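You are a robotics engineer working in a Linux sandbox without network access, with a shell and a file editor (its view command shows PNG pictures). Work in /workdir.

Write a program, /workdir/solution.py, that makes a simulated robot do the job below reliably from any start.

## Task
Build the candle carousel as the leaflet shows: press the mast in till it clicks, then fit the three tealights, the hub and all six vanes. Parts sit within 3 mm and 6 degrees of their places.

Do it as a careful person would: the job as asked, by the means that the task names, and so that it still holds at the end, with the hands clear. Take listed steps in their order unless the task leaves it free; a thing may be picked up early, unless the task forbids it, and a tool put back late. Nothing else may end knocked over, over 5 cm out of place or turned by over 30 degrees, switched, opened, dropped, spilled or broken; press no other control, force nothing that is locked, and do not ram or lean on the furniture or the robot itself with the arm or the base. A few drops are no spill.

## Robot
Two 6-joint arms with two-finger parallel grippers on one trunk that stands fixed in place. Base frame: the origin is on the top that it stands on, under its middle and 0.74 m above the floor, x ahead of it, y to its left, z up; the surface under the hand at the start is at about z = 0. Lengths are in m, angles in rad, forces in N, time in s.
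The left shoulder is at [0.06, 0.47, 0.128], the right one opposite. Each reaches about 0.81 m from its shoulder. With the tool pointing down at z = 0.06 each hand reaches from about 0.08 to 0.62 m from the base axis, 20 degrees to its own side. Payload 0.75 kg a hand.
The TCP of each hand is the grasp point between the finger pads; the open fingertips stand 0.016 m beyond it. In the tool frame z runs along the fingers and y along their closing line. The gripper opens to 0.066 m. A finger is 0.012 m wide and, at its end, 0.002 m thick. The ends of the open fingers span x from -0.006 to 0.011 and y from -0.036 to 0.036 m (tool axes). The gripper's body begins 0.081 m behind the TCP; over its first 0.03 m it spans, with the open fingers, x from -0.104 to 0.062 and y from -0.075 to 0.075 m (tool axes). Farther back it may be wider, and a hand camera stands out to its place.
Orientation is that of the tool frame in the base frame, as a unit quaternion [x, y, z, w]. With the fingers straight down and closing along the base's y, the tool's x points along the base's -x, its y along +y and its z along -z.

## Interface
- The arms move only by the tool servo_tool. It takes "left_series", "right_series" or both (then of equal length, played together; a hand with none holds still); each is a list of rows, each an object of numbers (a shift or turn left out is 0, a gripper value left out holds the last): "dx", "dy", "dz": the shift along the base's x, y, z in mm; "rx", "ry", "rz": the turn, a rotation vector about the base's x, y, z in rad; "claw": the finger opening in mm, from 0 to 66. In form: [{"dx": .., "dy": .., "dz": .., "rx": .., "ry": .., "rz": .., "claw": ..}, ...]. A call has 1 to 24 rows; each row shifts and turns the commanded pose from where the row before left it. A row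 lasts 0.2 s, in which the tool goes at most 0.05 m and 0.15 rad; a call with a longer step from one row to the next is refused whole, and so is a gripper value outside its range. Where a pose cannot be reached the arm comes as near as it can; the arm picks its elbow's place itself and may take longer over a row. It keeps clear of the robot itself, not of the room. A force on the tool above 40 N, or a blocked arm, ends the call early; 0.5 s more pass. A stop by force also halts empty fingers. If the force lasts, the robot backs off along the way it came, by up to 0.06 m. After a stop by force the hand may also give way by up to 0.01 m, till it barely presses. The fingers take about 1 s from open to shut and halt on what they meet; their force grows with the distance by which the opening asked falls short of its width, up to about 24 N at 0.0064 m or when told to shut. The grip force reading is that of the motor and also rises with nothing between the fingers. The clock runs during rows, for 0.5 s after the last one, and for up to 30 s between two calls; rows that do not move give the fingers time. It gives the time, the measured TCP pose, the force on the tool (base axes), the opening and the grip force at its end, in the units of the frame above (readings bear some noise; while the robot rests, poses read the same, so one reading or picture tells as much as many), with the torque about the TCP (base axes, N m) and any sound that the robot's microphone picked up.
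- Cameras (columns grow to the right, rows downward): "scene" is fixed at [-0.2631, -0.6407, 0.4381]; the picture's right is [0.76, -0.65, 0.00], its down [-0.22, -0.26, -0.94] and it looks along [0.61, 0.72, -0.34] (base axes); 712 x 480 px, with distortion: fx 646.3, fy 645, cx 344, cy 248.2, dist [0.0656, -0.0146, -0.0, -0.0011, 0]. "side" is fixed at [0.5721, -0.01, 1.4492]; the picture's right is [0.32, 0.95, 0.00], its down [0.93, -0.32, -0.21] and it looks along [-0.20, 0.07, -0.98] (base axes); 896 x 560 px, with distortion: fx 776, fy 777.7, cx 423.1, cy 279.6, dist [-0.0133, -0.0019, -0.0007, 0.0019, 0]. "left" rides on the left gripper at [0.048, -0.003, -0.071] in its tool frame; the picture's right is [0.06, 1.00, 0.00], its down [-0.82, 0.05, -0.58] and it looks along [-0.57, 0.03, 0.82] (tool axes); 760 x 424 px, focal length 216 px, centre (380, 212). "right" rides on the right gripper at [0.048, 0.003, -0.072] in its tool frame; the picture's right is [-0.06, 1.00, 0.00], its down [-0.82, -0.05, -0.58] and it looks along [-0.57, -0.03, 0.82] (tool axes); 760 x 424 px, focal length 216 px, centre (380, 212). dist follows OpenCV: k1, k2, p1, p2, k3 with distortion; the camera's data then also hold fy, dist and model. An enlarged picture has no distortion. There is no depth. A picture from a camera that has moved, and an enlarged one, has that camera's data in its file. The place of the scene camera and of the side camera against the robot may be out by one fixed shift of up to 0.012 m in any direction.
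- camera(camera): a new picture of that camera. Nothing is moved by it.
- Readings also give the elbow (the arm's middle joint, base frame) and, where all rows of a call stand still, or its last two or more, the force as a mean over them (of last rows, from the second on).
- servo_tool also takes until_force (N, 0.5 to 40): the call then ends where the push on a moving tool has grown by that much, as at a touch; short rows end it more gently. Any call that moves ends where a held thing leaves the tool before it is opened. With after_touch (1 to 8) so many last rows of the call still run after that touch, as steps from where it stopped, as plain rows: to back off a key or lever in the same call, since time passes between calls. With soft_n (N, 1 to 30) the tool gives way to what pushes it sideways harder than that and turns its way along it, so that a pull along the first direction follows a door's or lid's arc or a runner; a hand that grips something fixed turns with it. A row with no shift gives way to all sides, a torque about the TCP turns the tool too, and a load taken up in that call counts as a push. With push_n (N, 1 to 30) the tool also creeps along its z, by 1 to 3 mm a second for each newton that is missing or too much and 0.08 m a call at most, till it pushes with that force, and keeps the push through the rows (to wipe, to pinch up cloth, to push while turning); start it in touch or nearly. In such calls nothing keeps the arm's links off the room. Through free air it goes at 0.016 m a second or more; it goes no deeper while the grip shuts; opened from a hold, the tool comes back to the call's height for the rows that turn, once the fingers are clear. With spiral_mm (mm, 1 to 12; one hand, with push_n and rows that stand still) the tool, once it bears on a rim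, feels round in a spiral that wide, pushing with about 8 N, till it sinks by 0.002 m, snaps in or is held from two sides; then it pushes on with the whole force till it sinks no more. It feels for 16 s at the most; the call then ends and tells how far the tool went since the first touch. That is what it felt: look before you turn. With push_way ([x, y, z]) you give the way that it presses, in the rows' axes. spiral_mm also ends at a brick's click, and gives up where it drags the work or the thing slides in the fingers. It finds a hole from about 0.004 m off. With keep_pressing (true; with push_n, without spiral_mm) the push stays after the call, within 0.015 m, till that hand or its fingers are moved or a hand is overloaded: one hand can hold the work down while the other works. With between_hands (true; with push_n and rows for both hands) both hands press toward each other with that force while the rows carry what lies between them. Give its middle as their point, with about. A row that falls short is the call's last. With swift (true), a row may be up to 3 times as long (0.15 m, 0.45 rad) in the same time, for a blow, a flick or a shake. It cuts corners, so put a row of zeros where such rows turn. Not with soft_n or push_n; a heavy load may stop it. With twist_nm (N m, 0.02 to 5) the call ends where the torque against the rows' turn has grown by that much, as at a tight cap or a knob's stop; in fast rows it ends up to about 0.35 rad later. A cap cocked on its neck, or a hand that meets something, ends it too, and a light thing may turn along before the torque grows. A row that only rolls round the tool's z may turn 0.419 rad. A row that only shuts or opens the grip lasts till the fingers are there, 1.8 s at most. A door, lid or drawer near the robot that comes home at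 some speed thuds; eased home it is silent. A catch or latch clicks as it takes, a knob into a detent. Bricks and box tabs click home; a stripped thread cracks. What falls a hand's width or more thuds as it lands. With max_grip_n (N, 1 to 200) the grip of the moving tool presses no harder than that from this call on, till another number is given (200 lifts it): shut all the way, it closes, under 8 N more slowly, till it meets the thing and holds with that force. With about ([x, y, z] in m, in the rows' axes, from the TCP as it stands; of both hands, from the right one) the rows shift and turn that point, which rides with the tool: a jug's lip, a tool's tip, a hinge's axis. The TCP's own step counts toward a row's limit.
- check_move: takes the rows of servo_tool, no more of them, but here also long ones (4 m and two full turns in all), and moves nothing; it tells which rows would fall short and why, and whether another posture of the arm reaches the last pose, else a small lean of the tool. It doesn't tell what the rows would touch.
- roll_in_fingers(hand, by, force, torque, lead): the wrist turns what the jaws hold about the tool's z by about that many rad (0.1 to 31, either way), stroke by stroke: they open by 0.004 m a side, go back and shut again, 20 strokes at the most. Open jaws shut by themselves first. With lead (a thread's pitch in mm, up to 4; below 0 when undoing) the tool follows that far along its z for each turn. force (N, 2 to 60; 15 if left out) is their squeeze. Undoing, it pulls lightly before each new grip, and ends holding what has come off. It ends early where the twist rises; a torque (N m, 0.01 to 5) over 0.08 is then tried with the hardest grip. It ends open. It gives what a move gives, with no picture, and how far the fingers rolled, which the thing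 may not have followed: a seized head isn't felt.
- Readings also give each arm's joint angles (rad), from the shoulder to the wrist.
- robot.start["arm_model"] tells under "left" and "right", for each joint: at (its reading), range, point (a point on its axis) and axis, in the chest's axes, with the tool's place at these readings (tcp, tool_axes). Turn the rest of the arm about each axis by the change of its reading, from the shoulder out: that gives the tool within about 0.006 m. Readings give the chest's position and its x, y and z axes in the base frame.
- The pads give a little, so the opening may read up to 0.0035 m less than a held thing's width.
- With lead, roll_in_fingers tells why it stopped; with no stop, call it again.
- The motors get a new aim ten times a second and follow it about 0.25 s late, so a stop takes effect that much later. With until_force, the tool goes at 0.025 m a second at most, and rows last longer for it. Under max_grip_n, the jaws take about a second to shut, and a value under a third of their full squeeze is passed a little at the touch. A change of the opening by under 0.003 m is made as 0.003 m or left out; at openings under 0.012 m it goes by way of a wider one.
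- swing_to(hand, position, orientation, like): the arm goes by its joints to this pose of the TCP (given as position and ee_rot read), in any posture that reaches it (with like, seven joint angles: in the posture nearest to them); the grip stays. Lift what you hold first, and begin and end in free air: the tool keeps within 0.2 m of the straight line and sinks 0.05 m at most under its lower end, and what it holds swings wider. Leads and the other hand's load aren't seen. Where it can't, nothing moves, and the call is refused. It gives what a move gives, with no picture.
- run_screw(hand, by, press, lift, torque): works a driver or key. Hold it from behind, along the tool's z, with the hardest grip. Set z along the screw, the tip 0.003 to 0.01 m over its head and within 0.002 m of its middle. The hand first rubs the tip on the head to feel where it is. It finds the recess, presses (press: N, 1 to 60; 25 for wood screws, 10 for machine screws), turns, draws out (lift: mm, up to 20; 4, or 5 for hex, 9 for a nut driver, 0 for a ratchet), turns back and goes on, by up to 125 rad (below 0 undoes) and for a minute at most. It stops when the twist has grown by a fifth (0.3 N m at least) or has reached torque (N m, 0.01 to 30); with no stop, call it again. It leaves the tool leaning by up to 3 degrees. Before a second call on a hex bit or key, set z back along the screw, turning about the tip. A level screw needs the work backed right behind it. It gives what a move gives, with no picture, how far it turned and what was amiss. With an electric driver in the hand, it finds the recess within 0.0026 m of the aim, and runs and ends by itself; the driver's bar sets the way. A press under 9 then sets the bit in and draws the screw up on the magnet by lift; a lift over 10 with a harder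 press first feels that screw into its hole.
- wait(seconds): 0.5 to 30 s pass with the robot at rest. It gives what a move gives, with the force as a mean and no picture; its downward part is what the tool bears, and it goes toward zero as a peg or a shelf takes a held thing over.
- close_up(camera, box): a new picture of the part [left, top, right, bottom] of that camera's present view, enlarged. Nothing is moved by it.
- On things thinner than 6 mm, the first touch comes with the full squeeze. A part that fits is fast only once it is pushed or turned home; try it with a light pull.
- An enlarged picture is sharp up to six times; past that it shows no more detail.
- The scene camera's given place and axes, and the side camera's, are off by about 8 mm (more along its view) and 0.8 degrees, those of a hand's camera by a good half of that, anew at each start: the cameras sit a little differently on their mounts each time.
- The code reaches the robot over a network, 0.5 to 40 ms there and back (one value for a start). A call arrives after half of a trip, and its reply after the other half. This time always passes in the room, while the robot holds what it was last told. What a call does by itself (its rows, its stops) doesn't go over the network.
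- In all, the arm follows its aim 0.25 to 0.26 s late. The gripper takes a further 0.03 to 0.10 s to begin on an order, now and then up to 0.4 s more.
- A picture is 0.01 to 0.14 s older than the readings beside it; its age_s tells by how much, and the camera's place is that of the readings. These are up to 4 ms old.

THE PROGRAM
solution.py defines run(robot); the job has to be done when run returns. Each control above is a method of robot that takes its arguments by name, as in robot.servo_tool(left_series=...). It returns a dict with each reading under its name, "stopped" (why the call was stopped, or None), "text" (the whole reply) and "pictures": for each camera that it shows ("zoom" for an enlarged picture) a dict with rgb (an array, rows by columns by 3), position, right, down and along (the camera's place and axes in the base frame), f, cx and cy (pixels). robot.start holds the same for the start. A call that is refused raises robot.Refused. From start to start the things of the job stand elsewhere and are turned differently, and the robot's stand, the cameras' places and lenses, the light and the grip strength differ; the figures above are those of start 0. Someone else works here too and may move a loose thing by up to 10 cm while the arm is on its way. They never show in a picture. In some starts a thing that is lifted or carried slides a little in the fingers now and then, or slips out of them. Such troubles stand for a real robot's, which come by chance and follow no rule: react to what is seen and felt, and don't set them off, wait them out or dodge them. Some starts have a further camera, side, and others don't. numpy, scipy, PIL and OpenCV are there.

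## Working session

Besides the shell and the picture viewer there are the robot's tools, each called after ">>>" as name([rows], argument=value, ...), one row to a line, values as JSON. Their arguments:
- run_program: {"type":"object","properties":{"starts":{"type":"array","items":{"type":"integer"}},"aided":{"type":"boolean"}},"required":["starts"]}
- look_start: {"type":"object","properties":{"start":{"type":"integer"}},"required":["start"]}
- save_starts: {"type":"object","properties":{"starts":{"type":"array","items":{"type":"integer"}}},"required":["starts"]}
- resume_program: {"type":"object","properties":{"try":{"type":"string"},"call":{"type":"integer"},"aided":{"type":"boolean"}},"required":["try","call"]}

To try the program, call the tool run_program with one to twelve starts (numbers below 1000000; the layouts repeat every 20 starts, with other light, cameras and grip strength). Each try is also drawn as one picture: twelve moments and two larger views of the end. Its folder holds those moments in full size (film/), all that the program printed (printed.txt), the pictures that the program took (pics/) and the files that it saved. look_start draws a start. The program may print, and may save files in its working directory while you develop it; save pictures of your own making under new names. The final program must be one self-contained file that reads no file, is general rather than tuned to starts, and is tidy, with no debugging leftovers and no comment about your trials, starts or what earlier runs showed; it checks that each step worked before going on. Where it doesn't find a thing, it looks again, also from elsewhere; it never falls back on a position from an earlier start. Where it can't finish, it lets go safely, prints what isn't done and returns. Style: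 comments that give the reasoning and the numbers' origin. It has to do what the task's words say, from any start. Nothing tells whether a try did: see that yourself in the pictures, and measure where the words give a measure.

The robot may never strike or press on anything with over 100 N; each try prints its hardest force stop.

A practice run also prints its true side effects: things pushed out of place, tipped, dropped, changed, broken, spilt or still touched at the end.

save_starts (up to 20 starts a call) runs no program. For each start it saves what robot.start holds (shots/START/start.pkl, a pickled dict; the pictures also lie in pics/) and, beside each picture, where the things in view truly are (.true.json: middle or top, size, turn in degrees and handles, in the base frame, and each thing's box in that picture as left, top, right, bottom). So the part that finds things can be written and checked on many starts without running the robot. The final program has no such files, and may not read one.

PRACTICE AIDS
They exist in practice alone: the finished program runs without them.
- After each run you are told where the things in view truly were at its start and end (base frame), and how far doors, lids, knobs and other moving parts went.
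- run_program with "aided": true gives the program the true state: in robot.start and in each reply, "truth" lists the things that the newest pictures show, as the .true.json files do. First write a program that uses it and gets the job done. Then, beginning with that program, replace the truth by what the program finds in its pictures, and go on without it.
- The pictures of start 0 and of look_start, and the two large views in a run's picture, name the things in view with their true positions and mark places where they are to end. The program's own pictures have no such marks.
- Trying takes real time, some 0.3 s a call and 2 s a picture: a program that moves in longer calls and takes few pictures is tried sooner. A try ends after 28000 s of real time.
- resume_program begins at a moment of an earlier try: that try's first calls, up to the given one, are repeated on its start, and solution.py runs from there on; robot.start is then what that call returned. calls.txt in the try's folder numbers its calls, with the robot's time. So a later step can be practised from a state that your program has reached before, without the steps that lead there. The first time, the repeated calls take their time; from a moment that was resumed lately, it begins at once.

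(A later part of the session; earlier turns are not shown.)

```bash
cd /workdir; mkdir -p v; python3 -c "
import pickle,numpy as np,cv2
for g in range(2):
  ims=[]
  for i in range(g*10,g*10+10):
    d=pickle.load(open(f'shots/{i}/start.pkl','rb'))
    im=d['pictures']['side']['rgb'].copy()
    im=cv2.resize(im,(640,400),interpolation=cv2.INTER_AREA)
    cv2.putText(im,str(i),(10,30),0,1,(255,255,0),2)
    ims.append(im)
  ims+= [ims[0]*0]*2
  cv2.imwrite(f'v/side{g}.png',np.vstack([np.hstack(ims[k*3:k*3+3]) for k in range(4)])[...,::-1])
for g in range(2):
  ims=[]
  for i in range(g*10,g*10+10):
    d=pickle.load(open(f'shots/{i}/start.pkl','rb'))
    im=d['pictures']['scene']['rgb'].copy()
    im=cv2.resize(im,(640,430),interpolation=cv2.INTER_AREA)
    cv2.putText(im,str(i),(10,30),0,1,(255,255,0),2)
    ims.append(im)
  ims+= [ims[0]*0]*2
  cv2.imwrite(f'v/scene{g}.png',np.vstack([np.hstack(ims[k*3:k*3+3]) for k in range(4)])[...,::-1])
"
python3 - <<'E'
import json,glob
for i in range(20):
    seen={}
    for c in ['side','scene','left','right']:
        for t in json.load(open(f'/workdir/shots/{i}/pics/000_{c}.true.json'))['things']:
            seen[(t['name'],tuple(t['centre']))]=t
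    print('---',i)
    for k,t in sorted(seen.items()):
        print('  ',t['name'][:16].ljust(16),t['centre'],t['size'],t['yaw'],t['tilt'],t['foot_top_z'], {a:b for a,b in t.items() if a not in('name','centre','size','yaw','tilt','foot_top_z','box')} or '')
E
```

```text
--- 0
   brass mast       [0.443, 0.23, 0.088] [0.022, 0.022, 0.15] -90.0 0 [0.013, 0.163] 
   candle carousel  [0.64, 0.08, 0.133] [0.42, 0.193, 0.265] -90.0 0 [0.0, 0.265] 
   carousel base    [0.363, 0.08, 0.019] [0.164, 0.164, 0.02] -90.0 0 [0.009, 0.029] 
   fan hub          [0.359, 0.306, 0.026] [0.056, 0.056, 0.034] -102.0 0 [0.009, 0.043] 
   petal vane       [0.206, -0.236, 0.01] [0.091, 0.03, 0.035] 68.0 80 [-0.013, 0.033] 
   petal vane       [0.21, -0.087, 0.015] [0.091, 0.03, 0.035] 51.0 80 [-0.013, 0.043] 
   petal vane       [0.341, -0.219, 0.02] [0.091, 0.03, 0.035] 69.0 84 [-0.003, 0.043] 
   petal vane       [0.348, -0.06, 0.029] [0.091, 0.03, 0.035] 125.0 0 [0.012, 0.047] 
   petal vane       [0.451, -0.108, 0.019] [0.091, 0.03, 0.035] -10.0 80 [-0.004, 0.042] 
   petal vane       [0.521, -0.233, 0.015] [0.091, 0.03, 0.035] 122.0 61 [-0.007, 0.036] 
   red heart tealig [0.199, 0.149, 0.017] [0.043, 0.036, 0.024] -110.0 19 [-0.002, 0.036] 
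   red heart tealig [0.232, 0.226, 0.021] [0.043, 0.036, 0.024] 48.0 0 [0.009, 0.033] 
   red heart tealig [0.29, 0.49, 0.017] [0.043, 0.036, 0.024] 129.0 25 [-0.005, 0.04] 
   teal work board  [0.373, 0.08, 0.014] [0.8, 0.32, 0.027] -90.0 0 [0.0, 0.027] 
--- 1
   brass mast       [0.443, 0.08, 0.088] [0.022, 0.022, 0.15] -90.0 0 [0.013, 0.163] 
   candle carousel  [0.65, -0.054, 0.133] [0.42, 0.193, 0.265] -91.0 0 [0.0, 0.265] 
   carousel base    [0.363, -0.07, 0.019] [0.164, 0.164, 0.02] -90.0 0 [0.009, 0.029] 
   fan hub          [0.345, 0.26, 0.026] [0.056, 0.056, 0.034] 160.0 0 [0.009, 0.043] 
   petal vane       [0.171, -0.18, 0.011] [0.091, 0.03, 0.035] -47.0 133 [-0.012, 0.033] 
   petal vane       [0.193, -0.364, 0.01] [0.091, 0.03, 0.035] 52.0 80 [-0.013, 0.033] 
   petal vane       [0.358, -0.245, 0.029] [0.091, 0.03, 0.035] -90.0 0 [0.012, 0.047] 
   petal vane       [0.385, -0.407, 0.016] [0.091, 0.03, 0.035] -47.0 54 [-0.013, 0.044] 
   petal vane       [0.396, -0.207, 0.02] [0.091, 0.03, 0.035] -81.0 159 [-0.001, 0.042] 
   petal vane       [0.521, -0.351, 0.022] [0.091, 0.03, 0.035] -132.0 98 [-0.01, 0.054] 
   red heart tealig [0.238, 0.001, 0.021] [0.043, 0.036, 0.024] -115.0 0 [0.009, 0.033] 
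   red heart tealig [0.242, -0.088, 0.021] [0.043, 0.036, 0.024] 30.0 0 [0.009, 0.033] 
   red heart tealig [0.302, 0.048, 0.021] [0.043, 0.036, 0.024] 91.0 0 [0.009, 0.033] 
   teal work board  [0.373, -0.07, 0.014] [0.8, 0.32, 0.027] -90.0 0 [0.0, 0.027] 
--- 2
   brass mast       [0.393, 0.18, 0.088] [0.022, 0.022, 0.15] -90.0 0 [0.013, 0.163] 
   candle carousel  [0.59, 0.03, 0.133] [0.42, 0.193, 0.265] -90.0 0 [0.0, 0.265] 
   carousel base    [0.313, 0.03, 0.019] [0.164, 0.164, 0.02] -90.0 0 [0.009, 0.029] 
   fan hub          [0.347, 0.36, 0.026] [0.056, 0.056, 0.034] 68.0 0 [0.009, 0.043] 
   petal vane       [0.236, -0.35, 0.018] [0.091, 0.03, 0.035] -19.0 75 [-0.004, 0.04] 
   petal vane       [0.285, -0.249, 0.023] [0.091, 0.03, 0.035] 24.0 37 [-0.001, 0.047] 
   petal vane       [0.388, -0.359, 0.023] [0.091, 0.03, 0.035] 146.0 103 [-0.01, 0.057] 
   petal vane       [0.393, -0.25, 0.022] [0.091, 0.03, 0.035] 177.0 33 [-0.004, 0.048] 
   petal vane       [0.434, 0.105, 0.019] [0.091, 0.03, 0.035] 53.0 80 [-0.004, 0.042] 
   petal vane       [0.436, -0.138, 0.019] [0.091, 0.03, 0.035] -117.0 80 [-0.004, 0.042] 
   red heart tealig [0.033, 0.107, 0.012] [0.043, 0.036, 0.024] -35.0 0 [0.0, 0.024] 
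   red heart tealig [0.093, 0.033, 0.012] [0.043, 0.036, 0.024] -94.0 0 [0.0, 0.024] 
   red heart tealig [0.204, 0.353, 0.021] [0.043, 0.036, 0.024] -122.0 0 [0.009, 0.033] 
   teal work board  [0.323, 0.03, 0.014] [0.8, 0.32, 0.027] -90.0 0 [0.0, 0.027] 
--- 3
   brass mast       [0.443, 0.18, 0.088] [0.022, 0.022, 0.15] -90.0 0 [0.013, 0.163] 
   candle carousel  [0.642, 0.046, 0.133] [0.42, 0.193, 0.265] -89.0 0 [0.0, 0.265] 
   carousel base    [0.363, 0.03, 0.019] [0.164, 0.164, 0.02] -90.0 0 [0.009, 0.029] 
   fan hub          [0.391, 0.353, 0.026] [0.056, 0.056, 0.034] 135.0 0 [0.009, 0.043] 
   petal vane       [0.186, 0.153, 0.01] [0.091, 0.03, 0.035] 77.0 80 [-0.013, 0.033] 
   petal vane       [0.235, -0.368, 0.014] [0.091, 0.03, 0.035] -161.0 85 [-0.003, 0.03] 
   petal vane       [0.344, -0.326, 0.019] [0.091, 0.03, 0.035] -108.0 80 [-0.004, 0.042] 
   petal vane       [0.347, -0.116, 0.019] [0.091, 0.03, 0.035] 81.0 80 [-0.004, 0.042] 
   petal vane       [0.467, -0.297, 0.018] [0.091, 0.03, 0.035] -151.0 75 [-0.004, 0.04] 
   petal vane       [0.504, -0.011, 0.019] [0.091, 0.03, 0.035] -104.0 80 [-0.004, 0.042] 
   red heart tealig [0.15, 0.007, 0.012] [0.043, 0.036, 0.024] 154.0 0 [0.0, 0.024] 
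   red heart tealig [0.231, 0.086, 0.021] [0.043, 0.036, 0.024] 177.0 0 [0.009, 0.033] 
   red heart tealig [0.232, 0.376, 0.021] [0.043, 0.036, 0.024] 94.0 0 [0.009, 0.033] 
   teal work board  [0.373, 0.03, 0.014] [0.8, 0.32, 0.027] -90.0 0 [0.0, 0.027] 
--- 4
   brass mast       [0.443, 0.13, 0.088] [0.022, 0.022, 0.15] -90.0 0 [0.013, 0.163] 
   candle carousel  [0.643, -0.037, 0.133] [0.42, 0.193, 0.265] -90.0 0 [0.0, 0.265] 
   carousel base    [0.363, -0.02, 0.019] [0.164, 0.164, 0.02] -90.0 0 [0.009, 0.029] 
   fan hub          [0.436, 0.206, 0.026] [0.056, 0.056, 0.034] 144.0 0 [0.009, 0.043] 
   petal vane       [0.279, -0.211, 0.02] [0.091, 0.03, 0.035] 86.0 83 [-0.003, 0.043] 
   petal vane       [0.281, -0.352, 0.019] [0.091, 0.03, 0.035] -17.0 80 [-0.004, 0.042] 
   petal vane       [0.358, -0.32, 0.029] [0.091, 0.03, 0.035] -90.0 0 [0.012, 0.047] 
   petal vane       [0.358, -0.195, 0.029] [0.091, 0.03, 0.035] -90.0 0 [0.012, 0.047] 
   petal vane       [0.445, -0.177, 0.022] [0.091, 0.03, 0.035] 143.0 35 [-0.004, 0.048] 
   petal vane       [0.502, -0.337, 0.019] [0.091, 0.03, 0.035] -58.0 80 [-0.004, 0.042] 
   red heart tealig [0.165, 0.166, 0.012] [0.043, 0.036, 0.024] -52.0 0 [0.0, 0.024] 
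   red heart tealig [0.234, -0.03, 0.021] [0.043, 0.036, 0.024] -115.0 0 [0.009, 0.033] 
   red heart tealig [0.266, 0.356, 0.021] [0.043, 0.036, 0.024] 12.0 0 [0.009, 0.033] 
   teal work board  [0.373, -0.02, 0.014] [0.8, 0.32, 0.027] -90.0 0 [0.0, 0.027] 
--- 5
   brass mast       [0.393, 0.13, 0.088] [0.022, 0.022, 0.15] -90.0 0 [0.013, 0.163] 
   candle carousel  [0.595, -0.033, 0.133] [0.42, 0.193, 0.265] -89.0 0 [0.0, 0.265] 
   carousel base    [0.313, -0.02, 0.019] [0.164, 0.164, 0.02] -90.0 0 [0.009, 0.029] 
   fan hub          [0.435, 0.229, 0.026] [0.056, 0.056, 0.034] 116.0 0 [0.009, 0.043] 
   petal vane       [0.104, -0.239, 0.011] [0.091, 0.03, 0.035] 64.0 159 [-0.01, 0.033] 
   petal vane       [0.125, -0.002, 0.013] [0.091, 0.03, 0.035] 146.0 82 [-0.005, 0.031] 
   petal vane       [0.294, -0.416, 0.014] [0.091, 0.03, 0.035] -160.0 85 [-0.003, 0.03] 
   petal vane       [0.309, -0.191, 0.021] [0.091, 0.03, 0.035] 143.0 90 [-0.002, 0.044] 
   petal vane       [0.403, -0.328, 0.016] [0.091, 0.03, 0.035] 17.0 55 [-0.012, 0.044] 
   petal vane       [0.431, -0.174, 0.019] [0.091, 0.03, 0.035] -134.0 80 [-0.004, 0.042] 
   red heart tealig [0.142, 0.183, 0.015] [0.043, 0.036, 0.024] -53.0 16 [-0.004, 0.034] 
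   red heart tealig [0.197, 0.273, 0.021] [0.043, 0.036, 0.024] 55.0 0 [0.009, 0.033] 
   red heart tealig [0.255, 0.344, 0.021] [0.043, 0.036, 0.024] 113.0 0 [0.009, 0.033] 
   teal work board  [0.323, -0.02, 0.014] [0.8, 0.32, 0.027] -90.0 0 [0.0, 0.027] 
--- 6
   brass mast       [0.443, 0.23, 0.088] [0.022, 0.022, 0.15] -90.0 0 [0.013, 0.163] 
   candle carousel  [0.645, 0.097, 0.133] [0.42, 0.193, 0.265] -90.0 0 [0.0, 0.265] 
   carousel base    [0.363, 0.08, 0.019] [0.164, 0.164, 0.02] -90.0 0 [0.009, 0.029] 
   fan hub          [0.375, 0.311, 0.026] [0.056, 0.056, 0.034] -174.0 0 [0.009, 0.043] 
   petal vane       [0.203, 0.047, 0.008] [0.091, 0.03, 0.035] -88.0 13 [-0.02, 0.037] 
   petal vane       [0.225, -0.233, 0.018] [0.091, 0.03, 0.035] -10.0 79 [-0.012, 0.048] 
   petal vane       [0.358, -0.096, 0.029] [0.091, 0.03, 0.035] -90.0 0 [0.012, 0.047] 
   petal vane       [0.409, -0.221, 0.023] [0.091, 0.03, 0.035] -147.0 21 [-0.01, 0.056] 
   petal vane       [0.543, -0.061, 0.017] [0.091, 0.03, 0.035] -85.0 167 [-0.009, 0.044] 
   petal vane       [0.544, -0.198, 0.01] [0.091, 0.03, 0.035] -105.0 80 [-0.013, 0.033] 
   red heart tealig [0.113, 0.245, 0.012] [0.043, 0.036, 0.024] 101.0 0 [0.0, 0.024] 
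   red heart tealig [0.227, 0.192, 0.021] [0.043, 0.036, 0.024] -19.0 0 [0.009, 0.033] 
   red heart tealig [0.312, 0.403, 0.021] [0.043, 0.036, 0.024] -161.0 0 [0.009, 0.033] 
   teal work board  [0.373, 0.08, 0.014] [0.8, 0.32, 0.027] -90.0 0 [0.0, 0.027] 
--- 7
   brass mast       [0.443, 0.13, 0.088] [0.022, 0.022, 0.15] -90.0 0 [0.013, 0.163] 
   candle carousel  [0.649, -0.04, 0.133] [0.42, 0.193, 0.265] -89.0 0 [0.0, 0.265] 
   carousel base    [0.363, -0.02, 0.019] [0.164, 0.164, 0.02] -90.0 0 [0.009, 0.029] 
   fan hub          [0.424, 0.323, 0.026] [0.056, 0.056, 0.034] 48.0 0 [0.009, 0.043] 
   petal vane       [0.206, -0.297, 0.012] [0.091, 0.03, 0.035] 1.0 54 [-0.011, 0.034] 
   petal vane       [0.278, -0.197, 0.017] [0.091, 0.03, 0.035] -23.0 15 [-0.012, 0.046] 
   petal vane       [0.358, -0.195, 0.029] [0.091, 0.03, 0.035] -90.0 0 [0.012, 0.047] 
   petal vane       [0.387, -0.326, 0.019] [0.091, 0.03, 0.035] 161.0 80 [-0.004, 0.042] 
   petal vane       [0.437, -0.148, 0.03] [0.091, 0.03, 0.035] 25.0 0 [0.012, 0.047] 
   petal vane       [0.543, -0.357, 0.01] [0.091, 0.03, 0.035] -117.0 80 [-0.013, 0.033] 
   red heart tealig [0.144, -0.078, 0.012] [0.043, 0.036, 0.024] -174.0 0 [0.0, 0.024] 
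   red heart tealig [0.199, 0.052, 0.017] [0.043, 0.036, 0.024] 73.0 16 [-0.001, 0.035] 
   red heart tealig [0.274, 0.324, 0.021] [0.043, 0.036, 0.024] 37.0 0 [0.009, 0.033] 
   teal work board  [0.373, -0.02, 0.014] [0.8, 0.32, 0.027] -90.0 0 [0.0, 0.027] 
--- 8
   brass mast       [0.443, 0.13, 0.088] [0.022, 0.022, 0.15] -90.0 0 [0.013, 0.163] 
   candle carousel  [0.64, -0.02, 0.133] [0.42, 0.193, 0.265] -90.0 0 [0.0, 0.265] 
   carousel base    [0.363, -0.02, 0.019] [0.164, 0.164, 0.02] -90.0 0 [0.009, 0.029] 
   fan hub          [0.37, 0.357, 0.026] [0.056, 0.056, 0.034] 119.0 0 [0.009, 0.043] 
   petal vane       [0.191, -0.265, 0.007] [0.091, 0.03, 0.035] -111.0 61 [-0.018, 0.032] 
   petal vane       [0.191, -0.123, 0.014] [0.091, 0.03, 0.035] 148.0 85 [-0.003, 0.03] 
   petal vane       [0.358, -0.196, 0.029] [0.091, 0.03, 0.035] -90.0 0 [0.012, 0.047] 
   petal vane       [0.417, -0.376, 0.018] [0.091, 0.03, 0.035] -141.0 75 [-0.004, 0.04] 
   petal vane       [0.434, -0.174, 0.03] [0.091, 0.03, 0.035] 168.0 5 [0.009, 0.051] 
   petal vane       [0.506, -0.296, 0.018] [0.091, 0.03, 0.035] 90.0 75 [-0.004, 0.04] 
   red heart tealig [0.207, 0.019, 0.019] [0.043, 0.036, 0.024] 103.0 23 [-0.001, 0.039] 
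   red heart tealig [0.22, 0.192, 0.021] [0.043, 0.036, 0.024] -121.0 0 [0.009, 0.033] 
   red heart tealig [0.312, 0.23, 0.021] [0.043, 0.036, 0.024] 159.0 0 [0.009, 0.033] 
   teal work board  [0.373, -0.02, 0.014] [0.8, 0.32, 0.027] -90.0 0 [0.0, 0.027] 
--- 9
   brass mast       [0.443, 0.23, 0.088] [0.022, 0.022, 0.15] -90.0 0 [0.013, 0.163] 
   candle carousel  [0.645, 0.054, 0.133] [0.42, 0.193, 0.265] -90.0 0 [0.0, 0.265] 
   carousel base    [0.363, 0.08, 0.019] [0.164, 0.164, 0.02] -90.0 0 [0.009, 0.029] 
   fan hub          [0.39, 0.39, 0.026] [0.056, 0.056, 0.034] -36.0 0 [0.009, 0.043] 
   petal vane       [0.219, -0.287, 0.016] [0.091, 0.03, 0.035] -40.0 71 [-0.012, 0.044] 
   petal vane       [0.263, -0.155, 0.019] [0.091, 0.03, 0.035] -178.0 80 [-0.004, 0.042] 
   petal vane       [0.358, -0.096, 0.029] [0.091, 0.03, 0.035] -90.0 0 [0.012, 0.047] 
   petal vane       [0.365, -0.266, 0.019] [0.091, 0.03, 0.035] -67.0 80 [-0.004, 0.042] 
   petal vane       [0.466, -0.253, 0.019] [0.091, 0.03, 0.035] 103.0 80 [-0.004, 0.042] 
   petal vane       [0.499, -0.082, 0.019] [0.091, 0.03, 0.035] -110.0 80 [-0.004, 0.042] 
   red heart tealig [0.243, 0.198, 0.021] [0.043, 0.036, 0.024] 84.0 0 [0.009, 0.033] 
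   red heart tealig [0.263, 0.47, 0.021] [0.043, 0.036, 0.024] 111.0 0 [0.009, 0.033] 
   red heart tealig [0.314, 0.326, 0.021] [0.043, 0.036, 0.024] -172.0 0 [0.009, 0.033] 
   teal work board  [0.373, 0.08, 0.014] [0.8, 0.32, 0.027] -90.0 0 [0.0, 0.027] 
--- 10
   brass mast       [0.443, 0.18, 0.088] [0.022, 0.022, 0.15] -90.0 0 [0.013, 0.163] 
   candle carousel  [0.64, 0.03, 0.133] [0.42, 0.193, 0.265] -90.0 0 [0.0, 0.265] 
   carousel base    [0.363, 0.03, 0.019] [0.164, 0.164, 0.02] -90.0 0 [0.009, 0.029] 
   fan hub          [0.459, 0.356, 0.026] [0.056, 0.056, 0.034] 133.0 0 [0.009, 0.043] 
   petal vane       [0.284, -0.084, 0.019] [0.091, 0.03, 0.035] -18.0 80 [-0.004, 0.042] 
   petal vane       [0.292, -0.347, 0.019] [0.091, 0.03, 0.035] -109.0 80 [-0.004, 0.042] 
   petal vane       [0.342, -0.225, 0.023] [0.091, 0.03, 0.035] -82.0 38 [-0.001, 0.047] 
   petal vane       [0.447, -0.181, 0.015] [0.091, 0.03, 0.035] -52.0 48 [-0.016, 0.046] 
   petal vane       [0.452, -0.296, 0.019] [0.091, 0.03, 0.035] 62.0 80 [-0.004, 0.042] 
   petal vane       [0.491, 0.224, 0.019] [0.091, 0.03, 0.035] 75.0 80 [-0.004, 0.042] 
   red heart tealig [0.162, -0.015, 0.012] [0.043, 0.036, 0.024] -156.0 0 [0.0, 0.024] 
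   red heart tealig [0.203, 0.336, 0.018] [0.043, 0.036, 0.024] 30.0 17 [-0.001, 0.037] 
   red heart tealig [0.26, 0.397, 0.021] [0.043, 0.036, 0.024] -166.0 0 [0.009, 0.033] 
   teal work board  [0.373, 0.03, 0.014] [0.8, 0.32, 0.027] -90.0 0 [0.0, 0.027] 
--- 11
   brass mast       [0.443, 0.13, 0.088] [0.022, 0.022, 0.15] -90.0 0 [0.013, 0.163] 
   candle carousel  [0.646, -0.008, 0.133] [0.42, 0.193, 0.265] -89.0 0 [0.0, 0.265] 
   carousel base    [0.363, -0.02, 0.019] [0.164, 0.164, 0.02] -90.0 0 [0.009, 0.029] 
   fan hub          [0.467, 0.288, 0.026] [0.056, 0.056, 0.034] 25.0 0 [0.009, 0.043] 
   petal vane       [0.162, -0.294, 0.011] [0.091, 0.03, 0.035] 144.0 159 [-0.01, 0.033] 
   petal vane       [0.208, -0.379, 0.014] [0.091, 0.03, 0.035] 146.0 81 [-0.004, 0.032] 
   petal vane       [0.387, -0.208, 0.019] [0.091, 0.03, 0.035] -3.0 80 [-0.004, 0.042] 
   petal vane       [0.404, -0.383, 0.018] [0.091, 0.03, 0.035] -3.0 76 [-0.004, 0.04] 
   petal vane       [0.483, -0.298, 0.019] [0.091, 0.03, 0.035] 135.0 80 [-0.004, 0.042] 
   petal vane       [0.498, -0.183, 0.019] [0.091, 0.03, 0.035] -64.0 80 [-0.004, 0.042] 
   red heart tealig [0.207, -0.034, 0.019] [0.043, 0.036, 0.024] 144.0 20 [-0.001, 0.04] 
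   red heart tealig [0.22, 0.034, 0.021] [0.043, 0.036, 0.024] -121.0 0 [0.009, 0.033] 
   red heart tealig [0.268, 0.32, 0.021] [0.043, 0.036, 0.024] 42.0 0 [0.009, 0.033] 
   teal work board  [0.373, -0.02, 0.014] [0.8, 0.32, 0.027] -90.0 0 [0.0, 0.027] 
--- 12
   brass mast       [0.443, 0.13, 0.088] [0.022, 0.022, 0.15] -90.0 0 [0.013, 0.163] 
   candle carousel  [0.651, -0.021, 0.133] [0.42, 0.193, 0.265] -90.0 0 [0.0, 0.265] 
   carousel base    [0.363, -0.02, 0.019] [0.164, 0.164, 0.02] -90.0 0 [0.009, 0.029] 
   fan hub          [0.473, 0.203, 0.026] [0.056, 0.056, 0.034] -167.0 0 [0.009, 0.043] 
   petal vane       [0.188, -0.094, 0.016] [0.091, 0.03, 0.035] 110.0 109 [-0.012, 0.044] 
   petal vane       [0.21, -0.33, 0.014] [0.091, 0.03, 0.035] 161.0 74 [-0.008, 0.036] 
   petal vane       [0.425, -0.209, 0.019] [0.091, 0.03, 0.035] -27.0 80 [-0.004, 0.042] 
   petal vane       [0.426, -0.367, 0.019] [0.091, 0.03, 0.035] 86.0 80 [-0.004, 0.042] 
   petal vane       [0.465, -0.153, 0.023] [0.091, 0.03, 0.035] 159.0 37 [-0.001, 0.047] 
   petal vane       [0.486, -0.412, 0.014] [0.091, 0.03, 0.035] -106.0 61 [-0.014, 0.042] 
   red heart tealig [0.2, 0.192, 0.017] [0.043, 0.036, 0.024] -84.0 19 [-0.001, 0.035] 
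   red heart tealig [0.23, 0.031, 0.021] [0.043, 0.036, 0.024] 94.0 0 [0.009, 0.033] 
   red heart tealig [0.293, 0.328, 0.021] [0.043, 0.036, 0.024] -54.0 0 [0.009, 0.033] 
   teal work board  [0.373, -0.02, 0.014] [0.8, 0.32, 0.027] -90.0 0 [0.0, 0.027] 
--- 13
   brass mast       [0.443, 0.13, 0.088] [0.022, 0.022, 0.15] -90.0 0 [0.013, 0.163] 
   candle carousel  [0.641, -0.022, 0.133] [0.42, 0.193, 0.265] -90.0 0 [0.0, 0.265] 
   carousel base    [0.363, -0.02, 0.019] [0.164, 0.164, 0.02] -90.0 0 [0.009, 0.029] 
   fan hub          [0.456, 0.3, 0.026] [0.056, 0.056, 0.034] -105.0 0 [0.009, 0.043] 
   petal vane       [0.2, -0.235, 0.012] [0.091, 0.03, 0.035] -34.0 54 [-0.011, 0.034] 
   petal vane       [0.204, -0.344, 0.012] [0.091, 0.03, 0.035] -138.0 53 [-0.021, 0.045] 
   petal vane       [0.358, -0.32, 0.029] [0.091, 0.03, 0.035] -90.0 0 [0.012, 0.047] 
   petal vane       [0.358, -0.195, 0.029] [0.091, 0.03, 0.035] -90.0 0 [0.012, 0.047] 
   petal vane       [0.436, -0.168, 0.029] [0.091, 0.03, 0.035] -104.0 0 [0.012, 0.047] 
   petal vane       [0.445, -0.279, 0.02] [0.091, 0.03, 0.035] -82.0 83 [-0.003, 0.043] 
   red heart tealig [0.116, 0.147, 0.012] [0.043, 0.036, 0.024] -18.0 0 [0.0, 0.024] 
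   red heart tealig [0.204, 0.257, 0.018] [0.043, 0.036, 0.024] 175.0 20 [0.0, 0.037] 
   red heart tealig [0.26, 0.141, 0.021] [0.043, 0.036, 0.024] -170.0 0 [0.009, 0.033] 
   teal work board  [0.373, -0.02, 0.014] [0.8, 0.32, 0.027] -90.0 0 [0.0, 0.027] 
--- 14
   brass mast       [0.393, 0.08, 0.088] [0.022, 0.022, 0.15] -90.0 0 [0.013, 0.163] 
   candle carousel  [0.603, -0.059, 0.133] [0.42, 0.193, 0.265] -90.0 0 [0.0, 0.265] 
   carousel base    [0.313, -0.07, 0.019] [0.164, 0.164, 0.02] -90.0 0 [0.009, 0.029] 
   fan hub          [0.425, 0.175, 0.026] [0.056, 0.056, 0.034] -167.0 0 [0.009, 0.043] 
   petal vane       [0.159, -0.306, 0.01] [0.091, 0.03, 0.035] 69.0 80 [-0.013, 0.033] 
   petal vane       [0.26, -0.437, 0.015] [0.091, 0.03, 0.035] 99.0 61 [-0.007, 0.036] 
   petal vane       [0.308, -0.246, 0.029] [0.091, 0.03, 0.035] -90.0 0 [0.012, 0.047] 
   petal vane       [0.38, -0.415, 0.019] [0.091, 0.03, 0.035] -134.0 80 [-0.004, 0.042] 
   petal vane       [0.387, -0.191, 0.021] [0.091, 0.03, 0.035] -4.0 88 [-0.002, 0.044] 
   petal vane       [0.468, -0.311, 0.019] [0.091, 0.03, 0.035] 168.0 83 [-0.012, 0.049] 
   red heart tealig [0.159, 0.17, 0.02] [0.043, 0.036, 0.024] 34.0 22 [-0.001, 0.041] 
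   red heart tealig [0.164, -0.07, 0.021] [0.043, 0.036, 0.024] -171.0 0 [0.009, 0.033] 
   red heart tealig [0.233, 0.32, 0.021] [0.043, 0.036, 0.024] 32.0 0 [0.009, 0.033] 
   teal work board  [0.323, -0.07, 0.014] [0.8, 0.32, 0.027] -90.0 0 [0.0, 0.027] 
--- 15
   brass mast       [0.443, 0.13, 0.088] [0.022, 0.022, 0.15] -90.0 0 [0.013, 0.163] 
   candle carousel  [0.648, -0.029, 0.133] [0.42, 0.193, 0.265] -90.0 0 [0.0, 0.265] 
   carousel base    [0.363, -0.02, 0.019] [0.164, 0.164, 0.02] -90.0 0 [0.009, 0.029] 
   fan hub          [0.411, 0.323, 0.026] [0.056, 0.056, 0.034] 88.0 0 [0.009, 0.043] 
   petal vane       [0.179, -0.224, 0.008] [0.091, 0.03, 0.035] -125.0 66 [-0.014, 0.03] 
   petal vane       [0.225, -0.088, 0.02] [0.091, 0.03, 0.035] 58.0 85 [-0.004, 0.044] 
   petal vane       [0.311, -0.37, 0.019] [0.091, 0.03, 0.035] 119.0 80 [-0.004, 0.042] 
   petal vane       [0.428, 0.206, 0.018] [0.091, 0.03, 0.035] 73.0 75 [-0.004, 0.04] 
   petal vane       [0.438, -0.421, 0.014] [0.091, 0.03, 0.035] -89.0 65 [-0.012, 0.04] 
   petal vane       [0.502, -0.225, 0.019] [0.091, 0.03, 0.035] -99.0 80 [-0.004, 0.042] 
   red heart tealig [0.233, 0.002, 0.021] [0.043, 0.036, 0.024] -135.0 0 [0.009, 0.033] 
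   red heart tealig [0.237, 0.24, 0.021] [0.043, 0.036, 0.024] 18.0 0 [0.009, 0.033] 
   red heart tealig [0.305, 0.12, 0.021] [0.043, 0.036, 0.024] -97.0 0 [0.009, 0.033] 
   teal work board  [0.373, -0.02, 0.014] [0.8, 0.32, 0.027] -90.0 0 [0.0, 0.027] 
--- 16
   brass mast       [0.443, 0.23, 0.088] [0.022, 0.022, 0.15] -90.0 0 [0.013, 0.163] 
   candle carousel  [0.644, -0.017, 0.133] [0.42, 0.193, 0.265] -91.0 0 [0.0, 0.265] 
   carousel base    [0.363, 0.08, 0.019] [0.164, 0.164, 0.02] -90.0 0 [0.009, 0.029] 
   fan hub          [0.488, 0.31, 0.026] [0.056, 0.056, 0.034] 12.0 0 [0.009, 0.043] 
   petal vane       [0.271, -0.198, 0.029] [0.091, 0.03, 0.035] 144.0 0 [0.012, 0.047] 
   petal vane       [0.283, -0.102, 0.017] [0.091, 0.03, 0.035] 3.0 16 [-0.013, 0.047] 
   petal vane       [0.339, -0.323, 0.014] [0.091, 0.03, 0.035] -104.0 71 [-0.009, 0.037] 
   petal vane       [0.397, -0.069, 0.018] [0.091, 0.03, 0.035] 107.0 75 [-0.004, 0.04] 
   petal vane       [0.465, -0.07, 0.019] [0.091, 0.03, 0.035] 87.0 80 [-0.004, 0.042] 
   petal vane       [0.475, -0.194, 0.019] [0.091, 0.03, 0.035] 120.0 80 [-0.004, 0.042] 
   red heart tealig [0.22, 0.023, 0.021] [0.043, 0.036, 0.024] -108.0 0 [0.009, 0.033] 
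   red heart tealig [0.253, 0.453, 0.021] [0.043, 0.036, 0.024] -26.0 0 [0.009, 0.033] 
   red heart tealig [0.307, 0.231, 0.021] [0.043, 0.036, 0.024] -178.0 0 [0.009, 0.033] 
   teal work board  [0.373, 0.08, 0.014] [0.8, 0.32, 0.027] -90.0 0 [0.0, 0.027] 
--- 17
   brass mast       [0.393, 0.13, 0.088] [0.022, 0.022, 0.15] -90.0 0 [0.013, 0.163] 
   candle carousel  [0.59, -0.02, 0.133] [0.42, 0.193, 0.265] -90.0 0 [0.0, 0.265] 
   carousel base    [0.313, -0.02, 0.019] [0.164, 0.164, 0.02] -90.0 0 [0.009, 0.029] 
   fan hub          [0.327, 0.253, 0.026] [0.056, 0.056, 0.034] -90.0 0 [0.009, 0.043] 
   petal vane       [0.11, -0.003, 0.011] [0.091, 0.03, 0.035] 154.0 159 [-0.01, 0.033] 
   petal vane       [0.199, -0.335, 0.019] [0.091, 0.03, 0.035] 142.0 80 [-0.004, 0.042] 
   petal vane       [0.308, -0.196, 0.029] [0.091, 0.03, 0.035] -90.0 0 [0.012, 0.047] 
   petal vane       [0.387, -0.287, 0.03] [0.091, 0.03, 0.035] 17.0 0 [0.012, 0.047] 
   petal vane       [0.407, -0.394, 0.014] [0.091, 0.03, 0.035] -148.0 51 [-0.018, 0.045] 
   petal vane       [0.454, 0.111, 0.019] [0.091, 0.03, 0.035] -92.0 80 [-0.004, 0.042] 
   red heart tealig [0.153, 0.243, 0.018] [0.043, 0.036, 0.024] 89.0 21 [0.0, 0.035] 
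   red heart tealig [0.248, 0.265, 0.021] [0.043, 0.036, 0.024] 141.0 0 [0.009, 0.033] 
   red heart tealig [0.264, 0.36, 0.021] [0.043, 0.036, 0.024] 72.0 0 [0.009, 0.033] 
   teal work board  [0.323, -0.02, 0.014] [0.8, 0.32, 0.027] -90.0 0 [0.0, 0.027] 
--- 18
   brass mast       [0.443, 0.13, 0.088] [0.022, 0.022, 0.15] -90.0 0 [0.013, 0.163] 
   candle carousel  [0.64, -0.02, 0.133] [0.42, 0.193, 0.265] -90.0 0 [0.0, 0.265] 
   carousel base    [0.363, -0.02, 0.019] [0.164, 0.164, 0.02] -90.0 0 [0.009, 0.029] 
   fan hub          [0.431, 0.258, 0.026] [0.056, 0.056, 0.034] -77.0 0 [0.009, 0.043] 
   petal vane       [0.167, -0.214, 0.01] [0.091, 0.03, 0.035] 138.0 80 [-0.013, 0.033] 
   petal vane       [0.206, -0.126, 0.012] [0.091, 0.03, 0.035] -15.0 53 [-0.011, 0.035] 
   petal vane       [0.38, -0.389, 0.015] [0.091, 0.03, 0.035] 62.0 61 [-0.007, 0.036] 
   petal vane       [0.432, -0.227, 0.02] [0.091, 0.03, 0.035] -34.0 133 [-0.003, 0.042] 
   petal vane       [0.485, -0.354, 0.018] [0.091, 0.03, 0.035] 82.0 75 [-0.004, 0.04] 
   petal vane       [0.489, -0.094, 0.019] [0.091, 0.03, 0.035] 56.0 80 [-0.004, 0.042] 
   red heart tealig [0.221, 0.252, 0.021] [0.043, 0.036, 0.024] 146.0 0 [0.009, 0.033] 
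   red heart tealig [0.241, -0.042, 0.021] [0.043, 0.036, 0.024] 110.0 0 [0.009, 0.033] 
   red heart tealig [0.279, 0.146, 0.021] [0.043, 0.036, 0.024] -112.0 0 [0.009, 0.033] 
   teal work board  [0.373, -0.02, 0.014] [0.8, 0.32, 0.027] -90.0 0 [0.0, 0.027] 
--- 19
   brass mast       [0.443, 0.13, 0.088] [0.022, 0.022, 0.15] -90.0 0 [0.013, 0.163] 
   candle carousel  [0.648, 0.026, 0.133] [0.42, 0.193, 0.265] -90.0 0 [0.0, 0.265] 
   carousel base    [0.363, -0.02, 0.019] [0.164, 0.164, 0.02] -90.0 0 [0.009, 0.029] 
   fan hub          [0.43, 0.249, 0.026] [0.056, 0.056, 0.034] -99.0 0 [0.009, 0.043] 
   petal vane       [0.266, -0.17, 0.017] [0.091, 0.03, 0.035] -103.0 16 [-0.013, 0.047] 
   petal vane       [0.269, -0.333, 0.018] [0.091, 0.03, 0.035] 15.0 13 [-0.009, 0.045] 
   petal vane       [0.349, -0.173, 0.029] [0.091, 0.03, 0.035] -107.0 0 [0.012, 0.047] 
   petal vane       [0.358, -0.32, 0.029] [0.091, 0.03, 0.035] -90.0 0 [0.012, 0.047] 
   petal vane       [0.454, -0.343, 0.019] [0.091, 0.03, 0.035] 78.0 80 [-0.004, 0.042] 
   petal vane       [0.477, -0.199, 0.019] [0.091, 0.03, 0.035] -120.0 80 [-0.004, 0.042] 
   red heart tealig [0.199, 0.238, 0.017] [0.043, 0.036, 0.024] 114.0 16 [-0.001, 0.035] 
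   red heart tealig [0.208, 0.091, 0.02] [0.043, 0.036, 0.024] 26.0 22 [-0.001, 0.04] 
   red heart tealig [0.287, 0.144, 0.021] [0.043, 0.036, 0.024] -167.0 0 [0.009, 0.033] 
   teal work board  [0.373, -0.02, 0.014] [0.8, 0.32, 0.027] -90.0 0 [0.0, 0.027] 
```

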